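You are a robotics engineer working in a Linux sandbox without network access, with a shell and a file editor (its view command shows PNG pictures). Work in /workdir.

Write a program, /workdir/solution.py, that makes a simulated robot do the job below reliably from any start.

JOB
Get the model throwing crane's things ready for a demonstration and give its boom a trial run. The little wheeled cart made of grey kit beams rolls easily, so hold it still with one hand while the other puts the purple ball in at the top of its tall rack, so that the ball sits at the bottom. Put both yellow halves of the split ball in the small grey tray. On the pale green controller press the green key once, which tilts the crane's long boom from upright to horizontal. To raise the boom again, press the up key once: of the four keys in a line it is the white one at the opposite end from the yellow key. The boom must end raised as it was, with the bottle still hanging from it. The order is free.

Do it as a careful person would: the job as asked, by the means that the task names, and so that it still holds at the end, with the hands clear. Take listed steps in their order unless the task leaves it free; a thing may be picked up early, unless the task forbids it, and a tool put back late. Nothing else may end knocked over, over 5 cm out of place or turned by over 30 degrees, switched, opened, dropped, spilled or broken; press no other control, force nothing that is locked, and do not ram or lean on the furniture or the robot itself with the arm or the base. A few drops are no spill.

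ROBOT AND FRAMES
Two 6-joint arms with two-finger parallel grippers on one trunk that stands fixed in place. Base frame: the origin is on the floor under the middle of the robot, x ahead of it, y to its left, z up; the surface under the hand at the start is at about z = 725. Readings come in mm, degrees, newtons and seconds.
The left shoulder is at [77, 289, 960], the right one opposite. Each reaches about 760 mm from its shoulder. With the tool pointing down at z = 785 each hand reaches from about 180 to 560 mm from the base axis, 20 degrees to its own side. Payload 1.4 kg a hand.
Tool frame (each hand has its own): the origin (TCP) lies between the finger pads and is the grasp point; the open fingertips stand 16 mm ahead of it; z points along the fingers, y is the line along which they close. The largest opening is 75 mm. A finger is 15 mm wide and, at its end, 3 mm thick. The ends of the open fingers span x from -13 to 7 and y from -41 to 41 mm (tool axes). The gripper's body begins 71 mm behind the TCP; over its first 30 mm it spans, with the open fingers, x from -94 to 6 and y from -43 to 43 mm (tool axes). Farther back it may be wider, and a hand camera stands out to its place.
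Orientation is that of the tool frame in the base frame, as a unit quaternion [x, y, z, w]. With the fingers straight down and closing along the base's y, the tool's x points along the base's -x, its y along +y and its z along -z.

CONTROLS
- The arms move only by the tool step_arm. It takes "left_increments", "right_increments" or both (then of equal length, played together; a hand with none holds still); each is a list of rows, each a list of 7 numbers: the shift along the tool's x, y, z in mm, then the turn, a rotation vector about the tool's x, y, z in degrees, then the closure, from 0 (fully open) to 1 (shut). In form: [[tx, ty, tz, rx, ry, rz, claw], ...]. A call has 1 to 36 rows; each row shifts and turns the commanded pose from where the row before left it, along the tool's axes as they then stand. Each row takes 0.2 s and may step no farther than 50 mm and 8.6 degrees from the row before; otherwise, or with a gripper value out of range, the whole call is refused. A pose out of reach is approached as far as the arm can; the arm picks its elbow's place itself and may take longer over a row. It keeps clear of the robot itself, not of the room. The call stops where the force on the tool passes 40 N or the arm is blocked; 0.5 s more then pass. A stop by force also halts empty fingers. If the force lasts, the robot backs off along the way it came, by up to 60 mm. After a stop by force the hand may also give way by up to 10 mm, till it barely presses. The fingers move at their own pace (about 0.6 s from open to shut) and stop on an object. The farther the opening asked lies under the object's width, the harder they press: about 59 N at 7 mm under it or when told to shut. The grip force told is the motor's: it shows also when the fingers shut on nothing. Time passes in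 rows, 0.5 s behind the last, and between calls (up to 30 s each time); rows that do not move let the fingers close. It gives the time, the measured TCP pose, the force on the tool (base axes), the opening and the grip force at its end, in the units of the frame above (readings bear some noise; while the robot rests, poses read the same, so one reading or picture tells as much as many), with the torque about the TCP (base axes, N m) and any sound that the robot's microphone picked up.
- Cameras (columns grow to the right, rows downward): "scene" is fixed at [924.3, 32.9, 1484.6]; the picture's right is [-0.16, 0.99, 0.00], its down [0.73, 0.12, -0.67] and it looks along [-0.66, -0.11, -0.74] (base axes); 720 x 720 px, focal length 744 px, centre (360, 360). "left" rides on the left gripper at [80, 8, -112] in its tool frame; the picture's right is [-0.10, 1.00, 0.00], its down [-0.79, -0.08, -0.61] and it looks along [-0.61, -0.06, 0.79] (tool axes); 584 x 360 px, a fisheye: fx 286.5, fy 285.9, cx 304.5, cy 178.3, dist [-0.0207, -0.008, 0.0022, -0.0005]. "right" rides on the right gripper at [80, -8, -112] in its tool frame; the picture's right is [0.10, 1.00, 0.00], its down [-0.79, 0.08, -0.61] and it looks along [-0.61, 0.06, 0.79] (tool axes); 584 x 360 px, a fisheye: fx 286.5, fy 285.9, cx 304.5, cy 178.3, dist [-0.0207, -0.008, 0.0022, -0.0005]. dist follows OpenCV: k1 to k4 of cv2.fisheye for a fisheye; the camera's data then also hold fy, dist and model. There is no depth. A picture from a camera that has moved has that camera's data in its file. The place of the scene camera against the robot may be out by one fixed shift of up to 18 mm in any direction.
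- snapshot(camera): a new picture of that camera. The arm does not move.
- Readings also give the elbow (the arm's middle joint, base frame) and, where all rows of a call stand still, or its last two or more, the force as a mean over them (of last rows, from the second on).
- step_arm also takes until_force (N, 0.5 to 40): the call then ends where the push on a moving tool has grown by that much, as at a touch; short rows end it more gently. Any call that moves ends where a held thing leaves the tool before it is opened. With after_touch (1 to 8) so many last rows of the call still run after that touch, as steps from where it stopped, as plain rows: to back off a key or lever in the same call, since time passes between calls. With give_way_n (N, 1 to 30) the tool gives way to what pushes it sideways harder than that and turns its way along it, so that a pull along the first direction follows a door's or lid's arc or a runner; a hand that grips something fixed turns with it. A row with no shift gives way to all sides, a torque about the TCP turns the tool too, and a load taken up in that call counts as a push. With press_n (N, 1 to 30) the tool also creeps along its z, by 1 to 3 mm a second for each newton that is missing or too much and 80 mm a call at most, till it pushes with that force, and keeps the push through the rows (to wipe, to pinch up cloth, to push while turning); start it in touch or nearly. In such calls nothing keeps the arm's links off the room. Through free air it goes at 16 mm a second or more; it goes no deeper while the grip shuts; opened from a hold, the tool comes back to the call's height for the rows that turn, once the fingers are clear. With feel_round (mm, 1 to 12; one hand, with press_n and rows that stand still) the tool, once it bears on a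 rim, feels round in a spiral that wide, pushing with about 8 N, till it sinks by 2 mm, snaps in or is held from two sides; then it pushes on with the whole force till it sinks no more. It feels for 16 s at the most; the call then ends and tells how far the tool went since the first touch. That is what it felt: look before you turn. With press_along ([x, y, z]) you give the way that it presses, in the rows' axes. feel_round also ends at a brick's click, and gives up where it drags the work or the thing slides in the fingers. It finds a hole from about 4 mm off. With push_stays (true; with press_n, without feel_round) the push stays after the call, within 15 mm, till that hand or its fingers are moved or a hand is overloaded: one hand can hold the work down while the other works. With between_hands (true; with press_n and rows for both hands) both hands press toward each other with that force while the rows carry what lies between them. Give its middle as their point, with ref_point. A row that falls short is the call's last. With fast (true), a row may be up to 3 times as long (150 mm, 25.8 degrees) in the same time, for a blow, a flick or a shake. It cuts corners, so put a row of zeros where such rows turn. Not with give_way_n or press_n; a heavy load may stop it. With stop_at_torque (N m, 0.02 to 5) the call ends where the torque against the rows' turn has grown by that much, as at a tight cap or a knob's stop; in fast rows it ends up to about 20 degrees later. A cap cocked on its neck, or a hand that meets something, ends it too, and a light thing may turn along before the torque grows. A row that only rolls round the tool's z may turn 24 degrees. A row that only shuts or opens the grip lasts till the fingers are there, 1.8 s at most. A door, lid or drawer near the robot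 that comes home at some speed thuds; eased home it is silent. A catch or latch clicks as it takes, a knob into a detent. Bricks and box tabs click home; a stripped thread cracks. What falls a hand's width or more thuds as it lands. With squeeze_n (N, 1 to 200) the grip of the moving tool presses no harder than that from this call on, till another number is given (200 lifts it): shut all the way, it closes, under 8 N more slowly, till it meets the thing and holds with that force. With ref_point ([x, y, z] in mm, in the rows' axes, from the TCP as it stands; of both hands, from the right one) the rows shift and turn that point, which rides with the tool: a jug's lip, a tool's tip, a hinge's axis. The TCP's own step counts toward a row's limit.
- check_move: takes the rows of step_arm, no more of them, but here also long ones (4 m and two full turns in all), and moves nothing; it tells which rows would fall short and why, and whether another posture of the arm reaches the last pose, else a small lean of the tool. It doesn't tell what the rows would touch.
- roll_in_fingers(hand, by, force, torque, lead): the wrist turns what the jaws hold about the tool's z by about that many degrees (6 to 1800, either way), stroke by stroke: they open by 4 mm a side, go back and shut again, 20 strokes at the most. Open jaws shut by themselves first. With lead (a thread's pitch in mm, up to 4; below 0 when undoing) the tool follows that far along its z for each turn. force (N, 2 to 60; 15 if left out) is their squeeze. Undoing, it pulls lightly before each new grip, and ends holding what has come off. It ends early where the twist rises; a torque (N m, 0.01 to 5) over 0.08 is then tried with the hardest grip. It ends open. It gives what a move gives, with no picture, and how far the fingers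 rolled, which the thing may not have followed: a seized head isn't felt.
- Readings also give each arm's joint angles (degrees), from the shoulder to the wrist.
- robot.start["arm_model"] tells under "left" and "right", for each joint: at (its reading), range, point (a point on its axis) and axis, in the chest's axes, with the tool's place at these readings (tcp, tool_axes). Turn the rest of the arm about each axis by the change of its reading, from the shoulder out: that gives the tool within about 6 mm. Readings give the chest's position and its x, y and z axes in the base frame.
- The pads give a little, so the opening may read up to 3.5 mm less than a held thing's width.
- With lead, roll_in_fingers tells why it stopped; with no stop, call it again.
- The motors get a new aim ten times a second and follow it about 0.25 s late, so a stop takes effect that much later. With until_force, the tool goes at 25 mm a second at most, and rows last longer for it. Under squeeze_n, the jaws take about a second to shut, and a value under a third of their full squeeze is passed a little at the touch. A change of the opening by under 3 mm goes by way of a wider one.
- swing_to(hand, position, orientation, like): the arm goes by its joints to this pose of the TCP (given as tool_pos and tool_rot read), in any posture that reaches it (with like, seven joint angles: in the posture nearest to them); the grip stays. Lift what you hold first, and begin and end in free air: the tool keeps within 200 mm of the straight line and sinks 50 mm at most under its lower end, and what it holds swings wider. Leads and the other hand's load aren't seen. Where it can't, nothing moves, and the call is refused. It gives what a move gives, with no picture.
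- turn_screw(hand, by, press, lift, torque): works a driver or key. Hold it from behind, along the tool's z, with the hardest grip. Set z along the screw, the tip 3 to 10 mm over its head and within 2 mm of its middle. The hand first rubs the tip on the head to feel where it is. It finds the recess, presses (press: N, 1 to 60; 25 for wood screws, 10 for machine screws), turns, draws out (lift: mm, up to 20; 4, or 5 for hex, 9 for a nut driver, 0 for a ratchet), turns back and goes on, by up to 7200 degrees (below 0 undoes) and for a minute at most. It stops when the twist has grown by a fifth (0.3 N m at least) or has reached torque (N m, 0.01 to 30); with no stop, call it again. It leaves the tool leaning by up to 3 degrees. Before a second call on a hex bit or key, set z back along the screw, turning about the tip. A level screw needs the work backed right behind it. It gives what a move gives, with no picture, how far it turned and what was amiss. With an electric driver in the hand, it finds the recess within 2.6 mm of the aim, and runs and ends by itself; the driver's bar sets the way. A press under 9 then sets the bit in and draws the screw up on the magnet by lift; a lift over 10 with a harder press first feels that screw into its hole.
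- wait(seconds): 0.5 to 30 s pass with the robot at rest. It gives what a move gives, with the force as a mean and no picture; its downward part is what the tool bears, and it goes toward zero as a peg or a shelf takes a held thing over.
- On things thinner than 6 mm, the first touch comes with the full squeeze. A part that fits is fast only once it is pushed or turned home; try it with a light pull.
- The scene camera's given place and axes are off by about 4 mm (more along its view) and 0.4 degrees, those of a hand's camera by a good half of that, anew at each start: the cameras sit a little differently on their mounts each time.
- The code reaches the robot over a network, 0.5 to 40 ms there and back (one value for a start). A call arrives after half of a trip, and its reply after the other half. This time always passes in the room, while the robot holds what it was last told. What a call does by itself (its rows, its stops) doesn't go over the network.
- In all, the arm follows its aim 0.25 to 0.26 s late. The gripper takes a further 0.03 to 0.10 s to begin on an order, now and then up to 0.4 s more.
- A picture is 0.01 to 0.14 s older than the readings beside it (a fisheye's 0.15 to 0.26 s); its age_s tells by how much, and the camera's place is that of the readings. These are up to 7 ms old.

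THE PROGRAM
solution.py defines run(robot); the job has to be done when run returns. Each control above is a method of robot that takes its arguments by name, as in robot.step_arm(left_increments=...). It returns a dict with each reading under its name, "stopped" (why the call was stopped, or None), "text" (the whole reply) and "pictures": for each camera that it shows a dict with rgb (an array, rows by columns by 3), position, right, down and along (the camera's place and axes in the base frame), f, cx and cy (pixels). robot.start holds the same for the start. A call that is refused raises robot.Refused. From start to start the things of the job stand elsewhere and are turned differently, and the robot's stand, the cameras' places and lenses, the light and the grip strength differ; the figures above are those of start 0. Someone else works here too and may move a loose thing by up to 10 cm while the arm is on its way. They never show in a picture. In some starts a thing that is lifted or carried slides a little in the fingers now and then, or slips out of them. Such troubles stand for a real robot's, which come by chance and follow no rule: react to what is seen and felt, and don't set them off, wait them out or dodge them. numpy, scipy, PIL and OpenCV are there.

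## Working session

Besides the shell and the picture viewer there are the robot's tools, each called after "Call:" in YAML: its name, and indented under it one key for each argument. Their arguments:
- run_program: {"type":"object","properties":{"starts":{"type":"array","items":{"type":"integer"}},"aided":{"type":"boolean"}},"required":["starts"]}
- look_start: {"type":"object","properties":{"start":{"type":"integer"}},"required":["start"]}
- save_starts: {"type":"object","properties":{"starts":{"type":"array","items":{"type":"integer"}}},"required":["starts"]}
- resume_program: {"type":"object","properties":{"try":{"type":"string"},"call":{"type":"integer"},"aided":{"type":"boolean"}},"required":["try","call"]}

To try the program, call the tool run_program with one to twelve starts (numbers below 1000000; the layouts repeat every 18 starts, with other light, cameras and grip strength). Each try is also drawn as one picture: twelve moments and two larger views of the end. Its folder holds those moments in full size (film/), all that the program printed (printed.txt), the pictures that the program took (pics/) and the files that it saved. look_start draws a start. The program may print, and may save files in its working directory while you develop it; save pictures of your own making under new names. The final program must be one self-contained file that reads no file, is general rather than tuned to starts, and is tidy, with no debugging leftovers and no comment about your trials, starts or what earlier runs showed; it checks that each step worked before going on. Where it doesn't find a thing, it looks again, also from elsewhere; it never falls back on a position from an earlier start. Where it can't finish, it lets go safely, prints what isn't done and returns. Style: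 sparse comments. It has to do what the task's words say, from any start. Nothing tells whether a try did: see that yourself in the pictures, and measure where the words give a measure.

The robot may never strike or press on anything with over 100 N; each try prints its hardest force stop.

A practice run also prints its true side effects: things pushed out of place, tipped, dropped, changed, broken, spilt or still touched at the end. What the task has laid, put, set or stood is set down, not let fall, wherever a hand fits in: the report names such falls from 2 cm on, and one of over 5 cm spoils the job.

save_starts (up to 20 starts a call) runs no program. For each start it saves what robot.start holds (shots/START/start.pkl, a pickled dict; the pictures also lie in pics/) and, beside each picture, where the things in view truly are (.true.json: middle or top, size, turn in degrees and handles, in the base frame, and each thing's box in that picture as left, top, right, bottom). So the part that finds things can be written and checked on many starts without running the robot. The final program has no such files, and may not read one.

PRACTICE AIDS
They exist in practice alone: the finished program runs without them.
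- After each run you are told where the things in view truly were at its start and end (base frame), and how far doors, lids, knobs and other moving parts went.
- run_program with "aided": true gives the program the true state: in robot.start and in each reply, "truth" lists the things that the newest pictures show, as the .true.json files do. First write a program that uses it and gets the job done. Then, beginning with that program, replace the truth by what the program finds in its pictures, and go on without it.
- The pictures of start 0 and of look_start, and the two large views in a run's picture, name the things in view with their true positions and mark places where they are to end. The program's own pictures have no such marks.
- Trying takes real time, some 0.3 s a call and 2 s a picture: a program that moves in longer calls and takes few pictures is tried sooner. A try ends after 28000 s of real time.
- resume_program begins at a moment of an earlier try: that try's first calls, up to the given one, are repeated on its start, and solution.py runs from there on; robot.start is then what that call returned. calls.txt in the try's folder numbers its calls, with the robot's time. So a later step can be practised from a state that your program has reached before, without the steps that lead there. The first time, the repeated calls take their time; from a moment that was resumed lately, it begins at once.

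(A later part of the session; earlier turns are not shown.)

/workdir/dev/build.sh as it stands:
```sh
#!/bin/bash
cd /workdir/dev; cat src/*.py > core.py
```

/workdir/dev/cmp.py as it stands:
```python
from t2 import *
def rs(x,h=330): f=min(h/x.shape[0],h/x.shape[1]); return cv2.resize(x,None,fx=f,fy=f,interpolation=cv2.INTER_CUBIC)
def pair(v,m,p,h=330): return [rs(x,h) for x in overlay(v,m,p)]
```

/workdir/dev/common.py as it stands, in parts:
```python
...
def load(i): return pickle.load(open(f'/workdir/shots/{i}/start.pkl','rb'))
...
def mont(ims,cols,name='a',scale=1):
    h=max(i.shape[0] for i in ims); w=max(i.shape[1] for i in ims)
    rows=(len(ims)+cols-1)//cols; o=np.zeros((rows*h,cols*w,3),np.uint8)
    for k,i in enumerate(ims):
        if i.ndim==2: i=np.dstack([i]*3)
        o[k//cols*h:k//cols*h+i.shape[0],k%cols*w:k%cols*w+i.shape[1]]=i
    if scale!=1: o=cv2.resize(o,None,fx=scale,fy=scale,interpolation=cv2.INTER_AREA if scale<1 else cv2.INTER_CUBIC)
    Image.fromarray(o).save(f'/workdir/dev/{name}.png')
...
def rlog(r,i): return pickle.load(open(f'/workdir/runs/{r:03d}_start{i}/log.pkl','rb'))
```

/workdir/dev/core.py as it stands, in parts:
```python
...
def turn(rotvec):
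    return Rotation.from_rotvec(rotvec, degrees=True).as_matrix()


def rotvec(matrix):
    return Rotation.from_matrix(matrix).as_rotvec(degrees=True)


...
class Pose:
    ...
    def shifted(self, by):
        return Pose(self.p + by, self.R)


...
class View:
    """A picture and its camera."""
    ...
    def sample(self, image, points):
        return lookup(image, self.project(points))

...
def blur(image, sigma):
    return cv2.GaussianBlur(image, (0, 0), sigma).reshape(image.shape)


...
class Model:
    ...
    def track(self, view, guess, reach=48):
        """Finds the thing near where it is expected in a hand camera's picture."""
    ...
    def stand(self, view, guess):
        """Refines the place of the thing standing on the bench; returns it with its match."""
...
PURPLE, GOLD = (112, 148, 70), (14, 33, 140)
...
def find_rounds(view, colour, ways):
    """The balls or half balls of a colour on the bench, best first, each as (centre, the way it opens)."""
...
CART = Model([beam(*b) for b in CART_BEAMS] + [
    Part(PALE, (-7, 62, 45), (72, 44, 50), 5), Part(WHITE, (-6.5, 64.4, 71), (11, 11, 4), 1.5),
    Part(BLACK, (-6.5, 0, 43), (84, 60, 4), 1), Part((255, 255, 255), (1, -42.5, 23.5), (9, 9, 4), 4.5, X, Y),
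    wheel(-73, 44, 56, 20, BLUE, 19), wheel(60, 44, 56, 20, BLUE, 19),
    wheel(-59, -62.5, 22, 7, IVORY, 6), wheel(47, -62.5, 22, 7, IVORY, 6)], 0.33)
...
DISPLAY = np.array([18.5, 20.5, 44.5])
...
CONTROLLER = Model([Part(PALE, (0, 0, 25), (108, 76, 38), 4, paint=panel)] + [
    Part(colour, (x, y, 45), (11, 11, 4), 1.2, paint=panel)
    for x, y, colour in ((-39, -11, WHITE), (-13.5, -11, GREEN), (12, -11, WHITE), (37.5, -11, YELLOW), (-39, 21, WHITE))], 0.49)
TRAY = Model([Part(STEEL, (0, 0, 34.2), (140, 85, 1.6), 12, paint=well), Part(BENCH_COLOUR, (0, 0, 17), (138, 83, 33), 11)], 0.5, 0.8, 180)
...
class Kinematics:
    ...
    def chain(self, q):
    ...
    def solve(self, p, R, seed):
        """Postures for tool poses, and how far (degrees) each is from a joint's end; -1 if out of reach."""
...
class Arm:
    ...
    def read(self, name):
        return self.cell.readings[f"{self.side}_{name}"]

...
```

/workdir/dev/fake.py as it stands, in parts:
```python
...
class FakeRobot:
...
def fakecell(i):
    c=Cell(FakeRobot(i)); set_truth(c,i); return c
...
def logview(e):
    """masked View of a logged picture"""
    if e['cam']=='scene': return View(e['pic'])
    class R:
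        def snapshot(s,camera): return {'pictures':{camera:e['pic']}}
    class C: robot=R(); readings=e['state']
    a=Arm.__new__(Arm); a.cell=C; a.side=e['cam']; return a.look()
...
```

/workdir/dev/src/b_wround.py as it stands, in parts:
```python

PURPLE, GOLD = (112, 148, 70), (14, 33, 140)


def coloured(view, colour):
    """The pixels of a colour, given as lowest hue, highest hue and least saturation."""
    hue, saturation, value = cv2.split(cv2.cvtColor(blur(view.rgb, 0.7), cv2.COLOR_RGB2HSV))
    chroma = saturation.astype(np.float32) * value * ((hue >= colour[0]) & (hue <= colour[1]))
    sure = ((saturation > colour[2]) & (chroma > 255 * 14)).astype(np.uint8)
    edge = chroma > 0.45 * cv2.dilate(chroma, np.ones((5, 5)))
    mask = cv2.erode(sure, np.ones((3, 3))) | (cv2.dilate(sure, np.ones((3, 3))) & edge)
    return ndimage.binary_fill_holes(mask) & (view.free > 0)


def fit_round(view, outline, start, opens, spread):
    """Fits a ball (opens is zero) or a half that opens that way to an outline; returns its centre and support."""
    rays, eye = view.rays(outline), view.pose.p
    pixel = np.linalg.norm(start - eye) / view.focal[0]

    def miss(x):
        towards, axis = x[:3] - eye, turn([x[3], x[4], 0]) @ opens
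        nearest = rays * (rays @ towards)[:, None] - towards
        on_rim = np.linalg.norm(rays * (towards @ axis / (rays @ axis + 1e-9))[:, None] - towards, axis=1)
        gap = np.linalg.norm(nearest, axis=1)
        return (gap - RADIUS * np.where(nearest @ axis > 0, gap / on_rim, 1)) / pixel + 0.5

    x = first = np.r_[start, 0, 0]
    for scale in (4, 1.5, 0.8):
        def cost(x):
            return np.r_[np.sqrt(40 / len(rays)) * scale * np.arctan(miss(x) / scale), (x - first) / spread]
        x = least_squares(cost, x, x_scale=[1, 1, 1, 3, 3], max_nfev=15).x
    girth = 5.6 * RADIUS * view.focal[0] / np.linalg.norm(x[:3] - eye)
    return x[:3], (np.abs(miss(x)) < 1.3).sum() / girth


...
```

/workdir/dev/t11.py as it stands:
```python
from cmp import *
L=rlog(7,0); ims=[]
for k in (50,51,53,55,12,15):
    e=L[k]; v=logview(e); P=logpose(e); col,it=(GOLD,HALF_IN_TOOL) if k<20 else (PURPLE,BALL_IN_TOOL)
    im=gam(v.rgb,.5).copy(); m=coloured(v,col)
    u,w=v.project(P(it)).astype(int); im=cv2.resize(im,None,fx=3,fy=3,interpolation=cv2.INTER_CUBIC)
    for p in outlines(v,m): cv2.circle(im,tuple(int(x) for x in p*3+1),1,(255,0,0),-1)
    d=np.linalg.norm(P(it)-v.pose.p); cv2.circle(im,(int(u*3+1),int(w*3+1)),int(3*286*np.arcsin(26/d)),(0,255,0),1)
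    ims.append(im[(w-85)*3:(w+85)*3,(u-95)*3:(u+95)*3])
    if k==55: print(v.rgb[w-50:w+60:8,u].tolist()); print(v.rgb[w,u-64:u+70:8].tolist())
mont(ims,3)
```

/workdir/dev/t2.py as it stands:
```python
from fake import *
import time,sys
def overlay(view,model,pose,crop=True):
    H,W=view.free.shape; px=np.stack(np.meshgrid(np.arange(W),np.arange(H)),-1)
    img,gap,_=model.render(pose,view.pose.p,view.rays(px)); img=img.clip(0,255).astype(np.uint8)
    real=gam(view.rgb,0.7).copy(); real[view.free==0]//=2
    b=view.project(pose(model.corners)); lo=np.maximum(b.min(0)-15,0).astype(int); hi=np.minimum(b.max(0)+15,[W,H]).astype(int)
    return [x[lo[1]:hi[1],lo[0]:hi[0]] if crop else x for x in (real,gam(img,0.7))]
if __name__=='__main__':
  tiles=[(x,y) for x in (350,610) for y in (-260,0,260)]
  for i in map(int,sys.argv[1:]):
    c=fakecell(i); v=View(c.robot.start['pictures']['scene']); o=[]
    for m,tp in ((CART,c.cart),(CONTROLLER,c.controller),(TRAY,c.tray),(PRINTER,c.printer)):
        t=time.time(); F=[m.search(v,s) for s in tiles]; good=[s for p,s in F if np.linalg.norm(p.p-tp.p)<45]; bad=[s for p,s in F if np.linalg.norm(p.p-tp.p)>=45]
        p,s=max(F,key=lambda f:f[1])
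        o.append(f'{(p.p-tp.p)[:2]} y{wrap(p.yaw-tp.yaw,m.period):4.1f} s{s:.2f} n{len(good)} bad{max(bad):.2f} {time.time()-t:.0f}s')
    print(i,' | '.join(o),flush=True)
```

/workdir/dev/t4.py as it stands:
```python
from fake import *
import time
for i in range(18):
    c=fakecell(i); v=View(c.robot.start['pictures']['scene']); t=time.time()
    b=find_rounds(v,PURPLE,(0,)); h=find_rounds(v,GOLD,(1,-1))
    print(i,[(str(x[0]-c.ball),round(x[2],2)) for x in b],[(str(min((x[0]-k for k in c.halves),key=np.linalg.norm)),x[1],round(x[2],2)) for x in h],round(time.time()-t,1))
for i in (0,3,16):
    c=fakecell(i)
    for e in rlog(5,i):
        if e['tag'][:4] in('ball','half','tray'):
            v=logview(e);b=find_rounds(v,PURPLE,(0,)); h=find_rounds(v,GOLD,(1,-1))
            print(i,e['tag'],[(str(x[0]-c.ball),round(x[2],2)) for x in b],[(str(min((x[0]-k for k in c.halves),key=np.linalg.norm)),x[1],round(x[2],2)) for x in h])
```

View /workdir/dev/a.png

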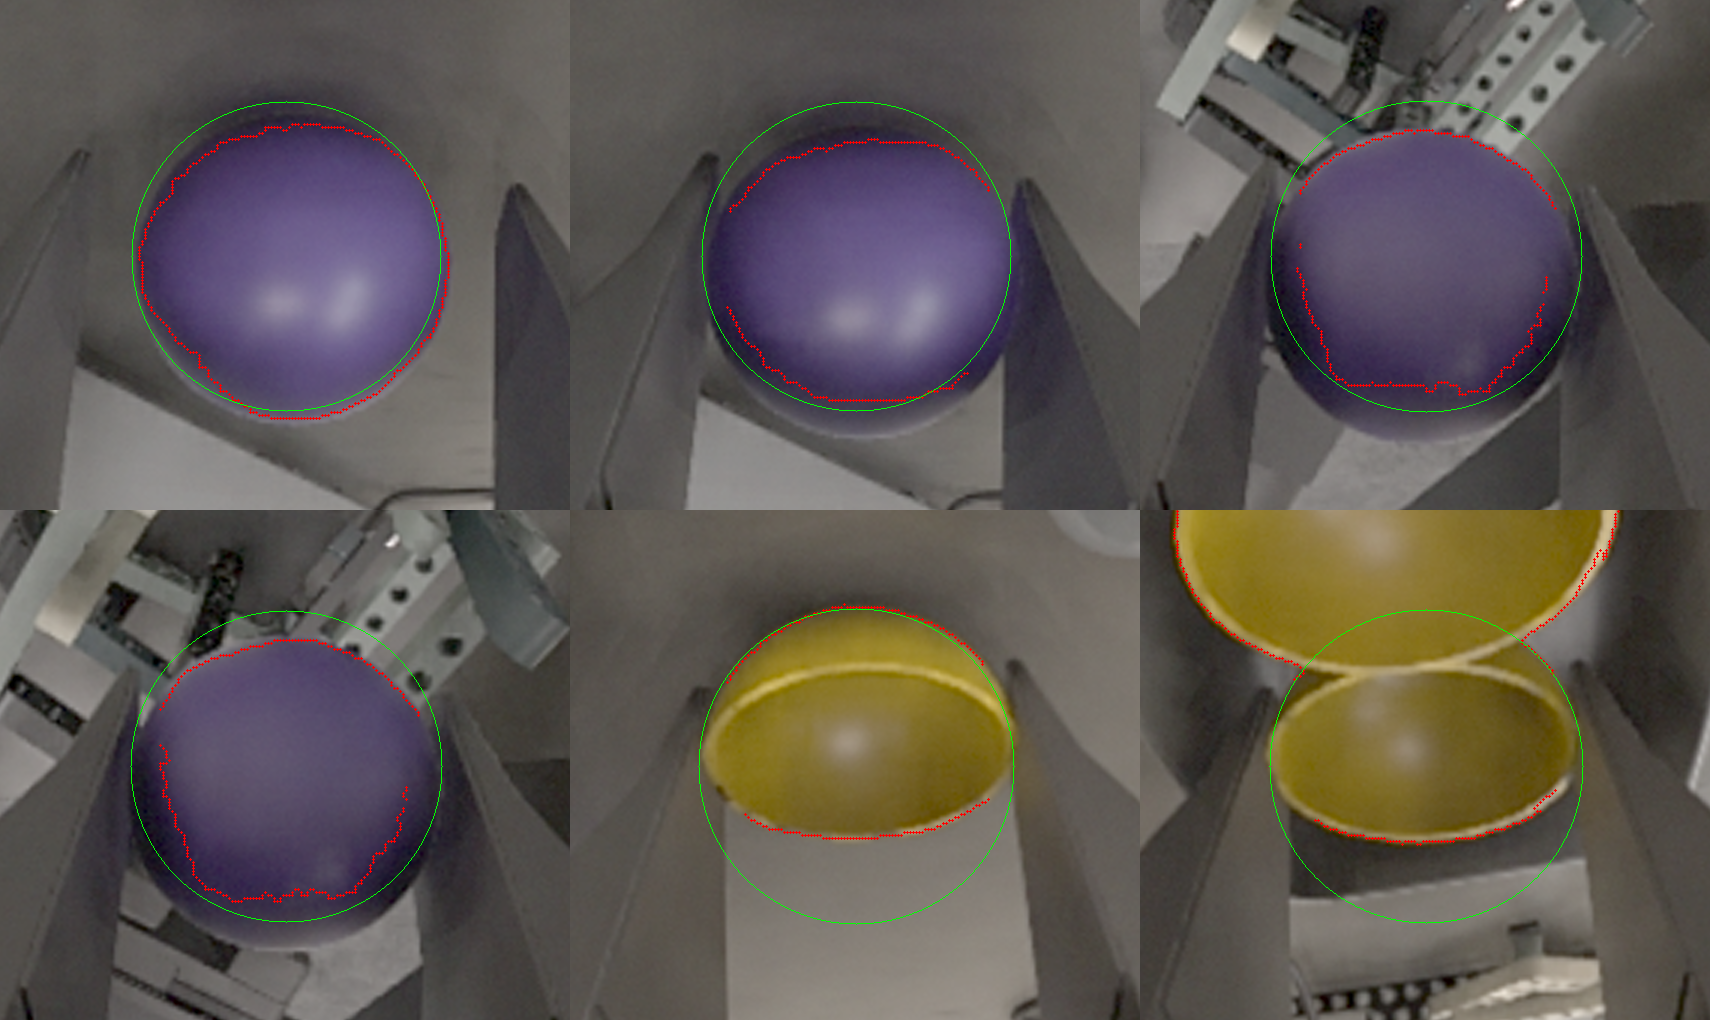

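```bash
cd /workdir/dev; python t4.py > t4_old.txt; python - <<'E'
s=open('src/b_wround.py').read()
a=s.index('PURPLE, GOLD'); b=s.index('def fit_round')
s=s[:a]+'''PURPLE = dict(hues=(112, 148), saturation=70, tint=(0.45, -1, 0.55), share=0.4)
GOLD = dict(hues=(14, 33), saturation=140, tint=(0.5, 0.5, -1), share=0.5)


def coloured(view, colour):
    """The pixels that surely have a colour, and the shaded or glinting ones beside them."""
    hue, saturation, value = cv2.split(cv2.cvtColor(blur(view.rgb, 0.7), cv2.COLOR_RGB2HSV))
    sure = (hue >= colour["hues"][0]) & (hue <= colour["hues"][1]) & (saturation > colour["saturation"])
    sure = ndimage.binary_opening(sure & (saturation.astype(int) * value > 255 * 14))
    if not sure.any():
        return sure
    rgb = blur(view.rgb.astype(np.float32), 0.7)
    tint = rgb @ colour["tint"] / (rgb.mean(2) + 12)
    alike = tint > colour["share"] * np.median(tint[sure])
    mask = ndimage.binary_dilation(sure, iterations=2 if view.dist is None else 14, mask=alike)
    return ndimage.binary_fill_holes(mask) & (view.free > 0)


'''+s[b:]
open('src/b_wround.py','w').write(s)
E
./build.sh; python t11.py >/dev/null; python t4.py > t4_new.txt; paste -d'\n' t4_old.txt t4_new.txt | sed 's/np.float64//g; s/[()'"'"']//g' | cut -c1-170 | head -70
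```

```text
0 [[ 3.3 -8.5  0.2], 1.07] [[ 5.2 -4.8  0.3], 1, 1.03, [ 5.2 -2.3  0.2], 1, 0.95] 0.5
0 [[ 4.3 -8.1  0.3], 1.0] [[ 6.6 -3.2  0.1], 1, 1.0, [ 6.3 -5.   0.2], 1, 1.0] 0.5
1 [[-11.3  -2.4   0.3], 1.11] [[-9.9 -0.6  0.2], 1, 0.82, [-8.2 -0.1 -0. ], 1, 0.77] 0.5
1 [[-10.6  -2.2   0.4], 1.11] [[-7.5 -1.5 -0.1], 1, 0.64, [-8.6 -0.5  0.3], 1, 0.64] 0.5
2 [[ 1.8 14.3  0.2], 1.09] [[ 3.6 15.2  0.2], 1, 0.78, [ 4.3 14.8 -0.1], 1, 0.66] 0.5
2 [[ 2.1 14.6  0.4], 1.07] [[ 3.8 15.6  0.2], 1, 0.58, [-1.8 20.2 -0. ], 1, 0.53] 0.6
3 [[-5.8  3.9  0.1], 1.07] [[-2.5  5.8  0.2], 1, 0.83, [-3.3  5.  -0. ], 1, 0.62] 0.5
3 [[-5.1  4.4  0.3], 1.08] [[-2.   5.6  0.3], 1, 0.78, [-2.6  4.9 -0. ], 1, 0.63] 0.4
4 [[-2.3 14.1  0.1], 1.12] [[-1.5 14.5  0.2], 1, 0.81, [-2.1 14.9 -0. ], 1, 0.74] 0.6
4 [[-1.6 14.7  0.3], 1.12] [[-1.3 13.3 -0. ], 1, 0.66, [-1.  15.4  0.2], 1, 0.55] 0.4
5 [[10.6  7.4 -0.1], 1.01] [[10.3  9.2  0.2], 1, 1.08, [10.9  8.4  0.2], 1, 0.99] 0.5
5 [[10.9  8.5  0.2], 1.04] [[12.   8.5  0.2], 1, 0.65, [11.4 10.   0.2], 1, 0.57] 0.5
6 [[-1.7  2.9  0.2], 1.09] [[-0.4  3.2  0.2], 1, 0.98, [ 1.3  1.2 -0. ], 1, 0.7] 0.5
6 [[-1.2  3.2  0.3], 1.1] [[0.6 2.9 0.3], 1, 0.84, [ -9.    8.7 -26. ], -1, 0.58] 0.8
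7 [[-3.4 -1.2  0.5], 1.08] [[-2.5  2.4  0.3], 1, 0.84, [-2.7  7.1  0.2], 1, 0.8] 0.9
7 [[-2.7 -0.7  0.6], 1.03] [[-1.8  3.   0.3], 1, 0.75, [-4.   5.9  0.1], 1, 0.63] 0.6
8 [[ 1.6 -6.   0.4], 1.06] [[ 4.2 -0.2  0.2], 1, 0.93, [6.  2.6 0.2], 1, 0.9] 0.6
8 [[ 2.5 -4.9  0.5], 1.04] [[5.4 0.2 0.4], 1, 0.81, [5.2 1.8 0.1], 1, 0.7] 0.7
9 [[-9.5 -7.3 -0.2], 1.05] [[-7.2 -6.7  0.2], 1, 0.84, [-7.5 -5.8 -0. ], 1, 0.74] 0.6
9 [[-9.  -6.9 -0. ], 1.07] [[-6.4 -6.6  0.3], 1, 0.81, [-6.8 -7.  -0.1], 1, 0.66] 0.9
10 [[-14.3   6.6   0.3], 1.11] [[-12.7   7.2   0. ], 1, 0.88, [-9.7  6.9 -0.1], 1, 0.77] 0.5
10 [[-13.5   6.5   0.3], 0.92] [[-12.4   5.9   0.1], 1, 0.87, [-8.4  6.9 -0.1], 1, 0.63] 0.9
11 [[-19.5  -5.9   0.1], 1.1] [[-20.   -4.6   0.1], 1, 0.75, [-20.1  -3.3   0. ], 1, 0.74] 0.8
11 [[-19.1  -5.6   0.4], 1.09] [[-19.4  -3.7  -0.1], 1, 0.58, [-21.7  -5.3   0.1], 1, 0.53] 0.9
12 [[ -7.2 -27.    0.1], 1.03] [[ -7.3 -21.3   0.2], 1, 1.09, [ -7.2 -22.9   0.2], 1, 1.0] 0.3
12 [[ -6.6 -26.1   0.3], 1.03] [[ -6.3 -21.2   0.2], 1, 0.95, [ -5.8 -22.1   0.2], 1, 0.58] 0.4
13 [[5.4 1.5 0.1], 1.01] [[5.2 2.4 0.2], 1, 0.95, [4.1 3.3 0.1], 1, 0.87] 0.5
13 [[5.9 2.6 0.2], 1.03] [[2.8 2.6 0.1], 1, 0.6, [6.  4.5 0.1], 1, 0.46] 0.6
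14 [[ 8.2 -8.9 -0. ], 1.09] [[10.5 -6.8  0. ], 1, 0.77, [ 9.8 -6.1  0.2], 1, 0.65] 0.5
14 [[ 8.8 -8.7  0.3], 1.1] [[10.2 -7.3 -0. ], 1, 0.69, [ 9.5 -5.1  0.1], 1, 0.45] 0.9
15 [[0.9 7.7 0.1], 1.05] [[-0.3 11.3  0.3], 1, 1.1, [0.4 9.5 0.3], 1, 1.02] 0.5
15 [[1.4 8.6 0.2], 1.09] [[ 1.  10.4  0.3], 1, 0.79, [ 0.6 11.3  0.1], 1, 0.52] 0.6
16 [[-13.3   9.    0.1], 1.09] [[-12.    8.3  -0. ], 1, 0.83, [-11.8   8.1   0. ], 1, 0.82] 0.4
16 [[-12.6   9.6   0.2], 1.11] [[-10.6   7.    0.1], 1, 0.91, [-11.8   6.9  -0.1], 1, 0.67] 0.5
17 [[-3.3  5.2  0.1], 1.03] [[-2.9  8.5  0.3], 1, 0.91, [-2.8 10.6  0.3], 1, 0.86] 0.4
17 [[-3.3  6.5  0.3], 1.02] [[-4.1 10.2  0.2], 1, 0.54, [-1.6  9.   0.2], 1, 0.52] 0.5
0 half [] [[  3.6 -12.4   8.7], 1, 0.62]
0 half [] [[  5.7 -10.    7.1], 1, 0.66]
0 half2 [] [[  1.6 -12.6   6.9], 1, 0.6]
0 half2 [] [[ 4.9 -9.2  4.3], 1, 0.64]
0 tray [[  8.7 -28.2  14.9], 0.61] [[ 5.6 -7.1 16.8], 1, 0.78]
0 tray [[ 8.  -9.  22.2], 0.48] [[ 5.4 -0.9 21.2], 1, 0.72]
0 tray2 [[  8.6 -28.   15.6], 0.62] [[ 5.  -7.3 16.1], 1, 0.73]
0 tray2 [[  7.9 -12.7  20.6], 0.55] [[ 4.9 -1.5 19.9], 1, 0.73]
0 ball [[-1.  -0.7 -5.1], 1.0] []
0 ball [[-1.6  0.8 -4.1], 1.0] []
0 ball2 [[ 0.2 -1.6 -4.3], 0.91] []
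0 ball2 [[ 0.1 -1.4 -4.8], 0.96] []
3 half [] [[-5.2  4.7 -4.2], 1, 0.68]
3 half [] [[-5.5  4.7 -4.6], 1, 0.7]
3 half2 [] [[-4.3  4.2 -5.8], 1, 0.65]
3 half2 [] [[-3.8  4.6 -6.3], 1, 0.61]
3 tray [[-9.2  2.  -9.7], 0.95] [[-5.4  9.2 -1.7], 1, 0.9]
3 tray [[-9.7  9.6 -6. ], 1.0] [[-5.9 14.3  2.5], 1, 0.91]
3 tray2 [[ -8.4   1.5 -12.8], 0.94] [[-5.1  9.4 -4.6], 1, 0.87]
3 tray2 [[-9.1 10.1 -8.8], 0.98] [[-5.5 13.7 -1.4], 1, 0.91]
3 ball [[-3.7 -1.4 -3.5], 0.99] []
3 ball [[-3.9 -0.3 -3.3], 0.97] []
3 ball2 [[-2.5 -1.6 -2.9], 0.91] []
3 ball2 [[-2.6 -1.1 -3.2], 0.95] []
16 half [] [[ 1.5 -3.5  4.9], 1, 0.81]
16 half [] [[ 1.4 -3.5  5.2], 1, 0.71]
16 half2 [] [[-0.2 -4.1  4.1], 1, 0.61]
16 half2 [] [[ 1.3 -3.   3.3], 1, 0.57]
16 tray [[ 0.5 -8.4  9.2], 0.97] [[-0.4 -2.   9.1], 1, 0.87]
16 tray [[-0.2  2.2 12.3], 0.96] [[-0.6  3.2 13.3], 1, 0.82]
16 tray2 [[ 5.7 -7.2  7.6], 0.98] [[ 1.  -0.5  7.3], 1, 0.87]
16 tray2 [[ 5.4 -2.9  8.2], 0.97] [[ 0.8  3.9 10.9], 1, 0.85]
16 ball [[-1.9 -7.9 -1.7], 0.97] []
16 ball [[-1.9 -7.8 -2.1], 0.98] []
```

View /workdir/dev/a.png

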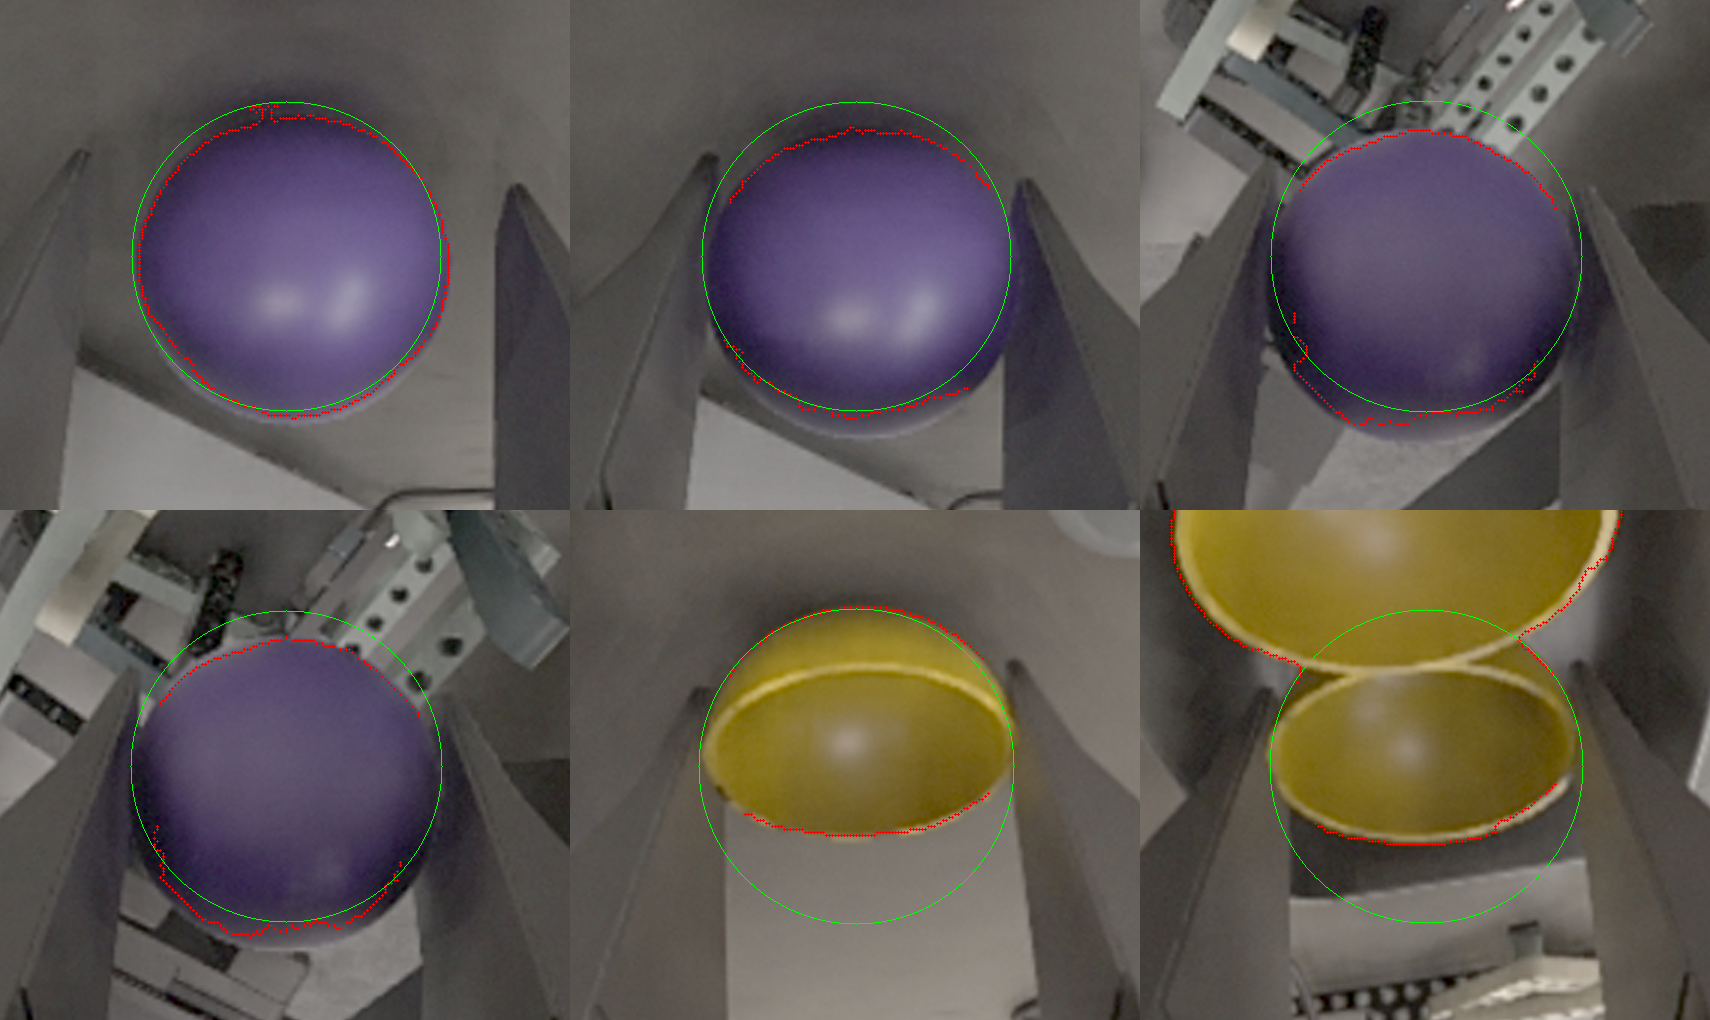

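```bash
cd /workdir/dev; python - <<'E'
s=open('src/b_wround.py').read()
a=s.index('PURPLE = '); b=s.index('def fit_round')
s=s[:a]+'''PURPLE, GOLD = (112, 148, 70), (14, 33, 140)


def coloured(view, colour):
    """The pixels of a colour, given as lowest hue, highest hue and least saturation."""
    hue, saturation, value = cv2.split(cv2.cvtColor(blur(view.rgb, 0.7), cv2.COLOR_RGB2HSV))
    chroma = saturation.astype(np.float32) * value * ((hue >= colour[0]) & (hue <= colour[1]))
    sure = ((saturation > colour[2]) & (chroma > 255 * 14)).astype(np.uint8)
    edge = chroma > 0.45 * cv2.dilate(chroma, np.ones((5, 5)))
    mask = cv2.erode(sure, np.ones((3, 3))) | (cv2.dilate(sure, np.ones((3, 3))) & edge)
    return ndimage.binary_fill_holes(mask) & (view.free > 0)


'''+s[b:]
open('src/b_wround.py','w').write(s)
E
./build.sh; cat > t12.py <<'E'
from cmp import *
L=rlog(7,0); c=fakecell(0); ims=[]
for k in (18,25,27,29,31,39,41,43,26,28,30,40,42,44):
    e=L[k]; v=logview(e); p,s=CONTROLLER.track(v,c.controller)
    a,b=np.meshgrid(np.arange(-30,30,.25),np.arange(14,-14,-.25)); P=p(DISPLAY+np.stack([a,b,0*a],-1))
    im=v.sample(v.rgb,P).copy(); im[v.sample(v.free,P)==0]//=2; cv2.putText(im,f"{k} {e['state']['clock']:.0f} {s:.2f}",(2,12),0,.45,(255,0,0),1); ims.append(im)
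mont(ims,5)
E
python t12.py; python - <<'E'
import pickle
C=pickle.load(open('/workdir/runs/007_start0/calls.pkl','rb'))
for k,(n,kw,r) in enumerate(C):
    if 'heard' in r.get('text',''): print(k,n,repr(r['text'][:60]),[l for l in r['text'].split('\n') if 'heard' in l],[x for x in r if 'left' not in x and 'right' not in x])
E
cat x3.py; cat ../runs/008_start1/out.txt | cut -c1-220 | head -50
```

```text
76 step_arm 'clock: 109.8\nleft_tool_pos: [631.1, 24.5, 800.6]\nleft_tool_r' ['heard: click'] ['stopped', 'text', 'clock', 'chest position', 'chest axes', 'heard']
109 step_arm 'clock: 144.3\nleft_tool_pos: [639.5, 48.2, 799.7]\nleft_tool_r' ['heard: click'] ['stopped', 'text', 'clock', 'chest position', 'chest axes', 'heard']
110 step_arm 'clock: 145.2\nleft_tool_pos: [640.9, 47.8, 799.8]\nleft_tool_r' ['heard: click'] ['stopped', 'text', 'clock', 'chest position', 'chest axes', 'heard']
112 step_arm 'clock: 146.2\nleft_tool_pos: [641.5, 47.7, 799.3]\nleft_tool_r' ['heard: click'] ['stopped', 'text', 'clock', 'chest position', 'chest axes', 'heard']
from fake import *
import harness
def run(robot):
    c=Cell(robot); set_truth(c,harness.which(robot)); L,R=c.left,c.right
    def look(arm,tag): robot.tag=tag; return arm.look()
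    def st(arm,tag): print(len(robot.calls),tag,c.readings['clock'],arm.pose.p,'cmd-',arm.command.p-arm.pose.p,'F',arm.read('force'))
    q,_=R.kin.solve(np.array([[230,-200,1010.]]),aim(15,0,0)[None],R.joints); R.travel(q[0],c.obstacles(R))
    L.grip(0); ctl=c.controller
    profiles=[(2,15,1),(6,5,1),(10,3,1),(15,2,2),(8,5,0),(6,4,0),(10,4,1),None,None]
    for key in (GREEN_KEY,UP_KEY):
        _,(above,press),q=L.choose(key_options(L,c.controller(key)),c.obstacles(L,('crane',))+crane_boxes(c.controller)[1:],0); print(desc(press.R))
        L.travel(q[0],c.obstacles(L))
        for h in (22,8):
            ctl,s=CONTROLLER.track(look(L,'key'),ctl); print('ctl',s,ctl(key)-c.controller(key),rotvec(ctl.R@c.controller.R.T))
            L.move(placed(press.R,ctl(key+h*UP),FINGERTIP),within=1.5); st(L,'over')
        for k,pr in enumerate(profiles):
            if k: L.move(placed(press.R,ctl(key+8*UP),FINGERTIP),within=1.5)
            st(L,'over'); d=-UP@L.command.R
            if pr:
                s,n,hold=pr; rows=[[*(d*s),0,0,0,1]]*n+[[0]*6+[1]]*hold+[[*(-d*(s*n+20)/2),0,0,0,1]]*2
                c.step(left_increments=[list(map(float,r)) for r in rows]); L.command=L.command.shifted(20*UP)
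            else:
                rows=[[*(d*5),0,0,0,1]]*9+[[*(-d*20),0,0,0,1]]*2
                c.step(left_increments=[list(map(float,r)) for r in rows],until_force=(4,6)[k%2],after_touch=2); c.wait(1); L.command=Pose(L.pose.p,L.command.R)
            print(pr,[l for l in robot.calls[-1 if pr else -2][2]['text'].split('\n') if not l.startswith(('left_','right_','chest','clock','left j','right j'))]); st(L,'end')
        L.move(above); look(L,'after')
h-27 t52 r90
ctl 0.42300140857696533 [-6.9 -4.9 20.7] [-3.5 -3.   1.9]
6 over 14.5 [654.9  -4.1 825.5] cmd- [ 1.5 -1.5 -3.1] F [-4.4, 4.2, 2.9]
ctl 0.4359748065471649 [-9.3 -8.9 18.6] [-3.4 -3.8  2.3]
9 over 18.8 [653.4  -9.6 809.5] cmd- [ 0.4 -1.5 -3.1] F [-4.5, 4.1, 2.8]
9 over 18.8 [653.4  -9.6 809.5] cmd- [ 0.4 -1.5 -3.1] F [-4.5, 4.1, 2.8]
  !! 10 None ['heard: click']
(2, 15, 1) ['heard: click']
10 end 22.9 [652.8  -9.  813.4] cmd- [ 1.  -2.1 13. ] F [3.1, -2.3, -3.5]
13 over 27.1 [653.3  -9.7 809.6] cmd- [-1.6  1.  -9.2] F [0.1, 0.3, 2.1]
  !! 14 None ['heard: click, click']
(6, 5, 1) ['heard: click, click']
14 end 29.2 [649.1  -6.9 806.8] cmd- [ 2.6 -1.8 13.6] F [2.4, -1.5, -2.7]
18 over 34.4 [653.8  -9.2 808.5] cmd- [-0.9  1.1 -9.1] F [-0.4, -1.0, 1.4]
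  !! 19 None ['heard: click']
(10, 3, 1) ['heard: click']
19 end 36.1 [651.8  -7.6 807.6] cmd- [ 1.1 -0.5 11.8] F [8.6, -5.3, -4.5]
24 over 42.7 [654.2  -9.7 809.5] cmd- [-1.8  0.8 -7.4] F [1.6, -0.1, 1.4]
  !! 25 None ['heard: click']
(15, 2, 2) ['heard: click']
25 end 44.4 [650.8  -8.2 810.5] cmd- [ 1.6 -0.7 11.6] F [8.4, -5.4, -3.8]
27 over 47.0 [652.8  -9.3 809. ] cmd- [ 1.2 -0.5 -3.5] F [-5.7, 3.5, 1.9]
  !! 28 None ['heard: click']
(8, 5, 0) ['heard: click']
28 end 48.9 [654.4  -8.7 816. ] cmd- [-0.4 -1.1  9.5] F [5.7, -2.7, -3.1]
32 over 54.4 [653.9  -9.7 808.6] cmd- [-2.3  1.8 -9.4] F [0.6, 0.3, 2.7]
  !! 33 None ['heard: click']
(6, 4, 0) ['heard: click']
33 end 56.1 [650.3  -7.7 807.1] cmd- [ 1.3 -0.2 12.1] F [7.2, -5.1, -3.9]
37 over 61.4 [652.8 -10.1 808.3] cmd- [-0.7  1.7 -7. ] F [1.2, -1.3, 1.3]
  !! 38 None ['heard: click, click, click, click']
(10, 4, 1) ['heard: click, click, click, click']
38 end 63.3 [648.8  -7.  809. ] cmd- [ 3.3 -1.4 12.3] F [7.4, -4.7, -3.9]
40 over 65.9 [653.2  -9.4 809.7] cmd- [ 2.2 -1.  -3.7] F [-5.9, 3.5, 1.8]
None ['a touch in row 3; it went on from row 10']
42 end 69.4 [652.   -8.2 831.3] cmd- [0. 0. 0.] F [0.7, 0.6, -1.2]
44 over 72.4 [655.5 -11.9 815. ] cmd- [ -4.5   3.9 -23.4] F [-0.5, 0.5, 2.5]
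None ['a touch in row 2; it went on from row 10']
46 end 75.7 [651.4  -8.1 841.1] cmd- [0. 0. 0.] F [-0.6, 1.2, -1.7]
h-9 t61 r90
ctl 0.41835471987724304 [-11.8  -9.2  19.1] [-4.3 -3.7  2.3]
53 over 85.3 [662.2   9.2 825.2] cmd- [ -5.5   3.1 -23.4] F [1.8, -0.8, 1.7]
ctl 0.40864190459251404 [-15.6  -7.4  19.1] [-6.1 -2.9  2.8]
56 over 89.4 [658.1  10.7 816.1] cmd- [ -4.8   3.2 -24.1] F [0.8, 0.7, 2.6]
56 over 89.4 [658.1  10.7 816.1] cmd- [ -4.8   3.2 -24.1] F [0.8, 0.7, 2.6]
(2, 15, 1) []
57 end 93.5 [656.1  14.5 816.2] cmd- [-2.8 -0.6 -4.2] F [3.1, -2.3, -3.3]
59 over 96.3 [659.5  11.  815.9] cmd- [ -6.1   2.  -25.7] F [-1.2, 1.0, 2.5]
(6, 5, 1) []
60 end 98.4 [656.2  13.  815.1] cmd- [-2.8 -0.  -4.9] F [1.6, -1.8, -3.6]
```

View /workdir/dev/a.png

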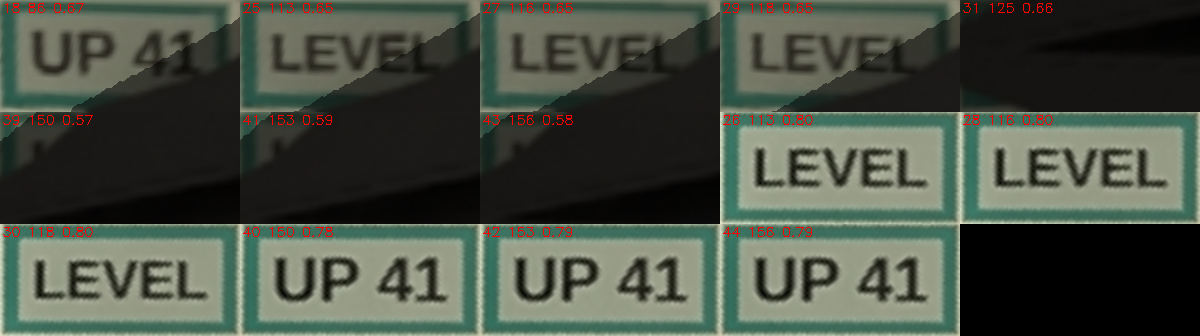

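```bash
cd /workdir/dev; cat jerr.py; cat > t13.py <<'E'
from fake import *
C=pickle.load(open('/workdir/runs/007_start0/calls.pkl','rb')); c=fakecell(0); a=c.left; kin=a.kin; cmd=a.pose; D=[];T=[]
def jac(q):
    fr,at,_=kin.chain(q[None]); sp=np.array([F[0]@x for (F,_),x in zip(fr,kin.axes)]); pv=np.array([F[0]@x+t[0] for (F,t),x in zip(fr,kin.points)])
    return np.hstack([np.cross(sp,at[0]-pv)/1000,sp])
for n,kw,r in C:
    for row in kw.get('left_increments',[]): cmd=cmd@Pose(row[:3],turn(row[3:6]))
    if n!='step_arm' or 'left_increments' not in kw: continue
    c.readings=r; q=a.joints; J=jac(q); P=a.pose
    e=np.r_[(cmd.p-P.p)/1000,np.radians(rotvec(cmd.R@P.R.T))]; dq=np.linalg.solve(J.T,e)
    D.append(dq); T.append(J@np.r_[r['left_force'],r['left_wrist_torque']])
D,T=np.array(D),np.array(T); np.set_printoptions(precision=2)
for j in range(6):
    k=np.polyfit(D[:,j],T[:,j],1); print(j,k,np.corrcoef(D[:,j],T[:,j])[0,1].round(2),np.degrees(np.percentile(D[:,j],[5,50,95])),np.percentile(T[:,j],[5,50,95]))
E
python t13.py
```

```text
from fake import *
import sys
r,i,side=sys.argv[1],int(sys.argv[2]),sys.argv[3]; a,b=int(sys.argv[4]),int(sys.argv[5])
C=pickle.load(open(f'/workdir/runs/{int(r):03d}_start{i}/calls.pkl','rb'))
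s=load(i%18); kin=Kinematics(s,side); cmd=Pose(s[side+'_tool_pos'],Rotation.from_quat(s[side+'_tool_rot']).as_matrix())
last=np.array(s[side+'_joint angles'])[JOINTS]; lastq=last
for n,(name,kw,r) in enumerate(C,1):
    if name=='snapshot' or 'clock' not in r: continue
    rows=kw.get(side+'_increments',[])
    for row in rows: cmd=cmd@Pose(row[:3],turn(row[3:6]))
    P=Pose(r[side+'_tool_pos'],Rotation.from_quat(r[side+'_tool_rot']).as_matrix())
    q=np.array(r[side+'_joint angles'])[JOINTS]
    (qc,qm),_=kin.solve(np.array([cmd.p,P.p]),np.array([cmd.R,P.R]),q)
    if a<=n<=b and (rows or name=='wait'): print(f'{n:3d} {name[:4]} {len(rows):2d} {r["clock"]:5.1f} dcmd',np.array2string(qc-last,formatter={'float':lambda x:f'{x:6.1f}'}),'err',np.array2string(qm-qc,formatter={'float':lambda x:f'{x:5.1f}'}),'tcp',P.p-cmd.p,'q3',q[2], r['stopped'] or '')
    last=qc
    if r['stopped']: cmd=P
0 [-27.8   -0.17] -0.2 [-0.3  -0.11  0.11] [-0.56 -0.15  0.47]
1 [-37.99  -0.18] -0.54 [-1.29  0.37  0.93] [-1.35 -0.53  1.15]
2 [-45.04   0.49] -0.47 [-0.48  0.55  1.31] [-1.26  0.09  1.75]
3 [-3.14  0.19] -0.04 [-1.   -0.33  0.49] [-0.8  0.1  1.4]
4 [-12.57   0.07] -0.33 [-0.56 -0.11  0.29] [-0.22  0.07  0.39]
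5 [-7.97  0.01] -0.24 [-0.25  0.07  0.36] [-0.17 -0.01  0.18]
```

```bash
cd /workdir/dev; cat > t14.py <<'E'
from fake import *
import sys,time
for i in map(int,sys.argv[1:]):
    c=fakecell(i); s=c.robot.start; v=View(s['pictures']['scene']); o=[]; E=[]
    for side in('left','right'):
        h=logview(dict(cam=side,pic=s['pictures'][side],state=s))
        for n,m,tp in (('ca',CART,c.cart),('co',CONTROLLER,c.controller),('tr',TRAY,c.tray)):
            sp,_=m.stand(v,tp.shifted(find_rounds(v,PURPLE,(0,))[0][0]-c.ball))
            p,sc=m.track(h,sp); p2,s2=m.stand(h,p); e=(p2.p-tp.p)[:2]
            o.append(f'{side[0]}{n} {sc:.2f}/{s2:.2f} {e.round().astype(int)}' if s2>.25 else '-')
            if s2>m.sure*.9: E.append(e)
    print(i,(sp.p-tp.p)[:2].round().astype(int),'->',np.median(E,0).round() if E else None,' '.join(o),flush=True)
E
export OMP_NUM_THREADS=1; (timeout 550 python t14.py 0 1 2 3 4 5 6 7 8 > o1.txt &  timeout 550 python t14.py 9 10 11 12 13 14 15 16 17 > o2.txt; wait); cat o1.txt o2.txt
```

```text
0 [ 8 -8] -> [11. -1.] lca 0.70/0.63 [ 0 -2] lco 0.73/0.54 [-87  -1] ltr 0.73/0.66 [12  0] rca 0.68/0.62 [11  0] - rtr 0.61/0.55 [18 -4]
1 [-11   2] -> [12. -3.] lca 0.66/0.54 [ 3 -3] lco 0.75/0.33 [-117   12] ltr 0.75/0.62 [22 -4] rca 0.68/0.61 [12  3] - rtr 0.56/0.38 [48 -6]
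2 [ 2 17] -> [17. -1.] lca 0.67/0.45 [ 24 -14] lco 0.79/0.73 [-19   5] ltr 0.75/0.71 [33 -7] rca 0.74/0.67 [10  9] rco 0.35/0.29 [-67 -32] rtr 0.47/0.39 [ 6 13]
3 [-5  6] -> [13. -5.] lca 0.60/0.52 [15 -6] lco 0.79/0.69 [ 0 11] ltr 0.75/0.61 [ 24 -14] rca 0.55/0.46 [12 -4] - rtr 0.36/0.32 [32 32]
4 [-3 17] -> [11.  8.] lca 0.64/0.56 [13 -2] lco 0.76/0.59 [-16  21] ltr 0.76/0.65 [25 13] rca 0.59/0.51 [9 4] - rtr 0.47/0.45 [ 7 13]
5 [11  9] -> [9. 2.] lca 0.61/0.52 [28  2] lco 0.75/0.62 [-55  41] ltr 0.76/0.67 [-4  6] rca 0.60/0.52 [9 0] - rtr 0.49/0.49 [11 -5]
6 [-1  4] -> [ 8. -8.] lca 0.69/0.60 [ 3 -8] lco 0.77/0.66 [-17   4] ltr 0.70/0.66 [ 25 -11] rca 0.61/0.51 [8 0] - rtr 0.56/0.52 [ 10 -15]
7 [-10  -1] -> [ 4. -3.] lca 0.68/0.59 [-11 -12] lco 0.78/0.66 [-16  -5] ltr 0.75/0.74 [4 1] rca 0.68/0.62 [ 5 -3] - rtr 0.56/0.62 [11  9]
8 [ 6 -5] -> [ 9. -1.] lca 0.64/0.55 [ 0 -6] lco 0.76/0.49 [-70   7] ltr 0.75/0.62 [22 -4] rca 0.73/0.65 [ 9 -1] rco 0.66/0.41 [  4 -12] rtr 0.57/0.48 [156  51]
9 [-9 -5] -> [ 2. -4.] lca 0.69/0.62 [-7 -4] lco 0.78/0.65 [-23  -3] ltr 0.68/0.57 [36 -7] rca 0.74/0.66 [11  2] rco 0.66/0.28 [-71 -97] rtr 0.59/0.44 [192  99]
10 [-12  11] -> [3. 1.] lca 0.55/0.37 [27  1] lco 0.67/0.59 [-49  19] ltr 0.74/0.65 [13 12] rca 0.76/0.60 [ 3 -4] rco 0.69/0.64 [-8  0] rtr 0.51/0.35 [220 111]
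11 [-22  -2] -> [14. -2.] lca 0.60/0.37 [ 12 -11] lco 0.70/0.43 [-109   -8] ltr 0.77/0.76 [  2 -12] rca 0.72/0.67 [15  7] rco 0.42/0.30 [-55 -27] rtr 0.58/0.47 [124 141]
12 [ -8 -22] -> [7. 2.] lca 0.69/0.60 [18 -8] lco 0.80/0.74 [-11  11] ltr 0.58/0.51 [71 23] rca 0.32/0.30 [ -4 -21] rco 0.38/0.32 [ 170 -118] rtr 0.55/0.34 [53 25]
13 [4 3] -> [  1. -11.] lca 0.64/0.57 [-19 -17] lco 0.69/0.35 [-49 -27] ltr 0.75/0.64 [-15 -12] rca 0.69/0.58 [16 -9] rco 0.65/0.32 [-49 -67] rtr 0.66/0.45 [141 160]
14 [ 8 -6] -> [-1. -4.] lca 0.72/0.64 [-19  -4] - ltr 0.57/0.48 [ -1 -81] rca 0.74/0.67 [-1 11] rco 0.62/0.36 [-2 13] rtr 0.54/0.43 [72 13]
15 [-1 11] -> [7. 2.] lca 0.63/0.55 [ 4 -9] - ltr 0.72/0.65 [0 2] rca 0.74/0.66 [11  2] rco 0.65/0.31 [-45 -60] rtr 0.70/0.48 [45 26]
16 [-13  10] -> [3. 5.] lca 0.65/0.49 [3 5] lco 0.80/0.74 [-35  18] ltr 0.73/0.69 [20 -1] rca 0.75/0.68 [16 -1] rco 0.74/0.67 [0 8] rtr 0.32/0.29 [ 91 100]
17 [-3 10] -> [17.  2.] lca 0.71/0.63 [31  1] lco 0.78/0.66 [19 27] ltr 0.75/0.76 [15  3] rca 0.69/0.61 [6 0] - rtr 0.46/0.29 [25 14]
```

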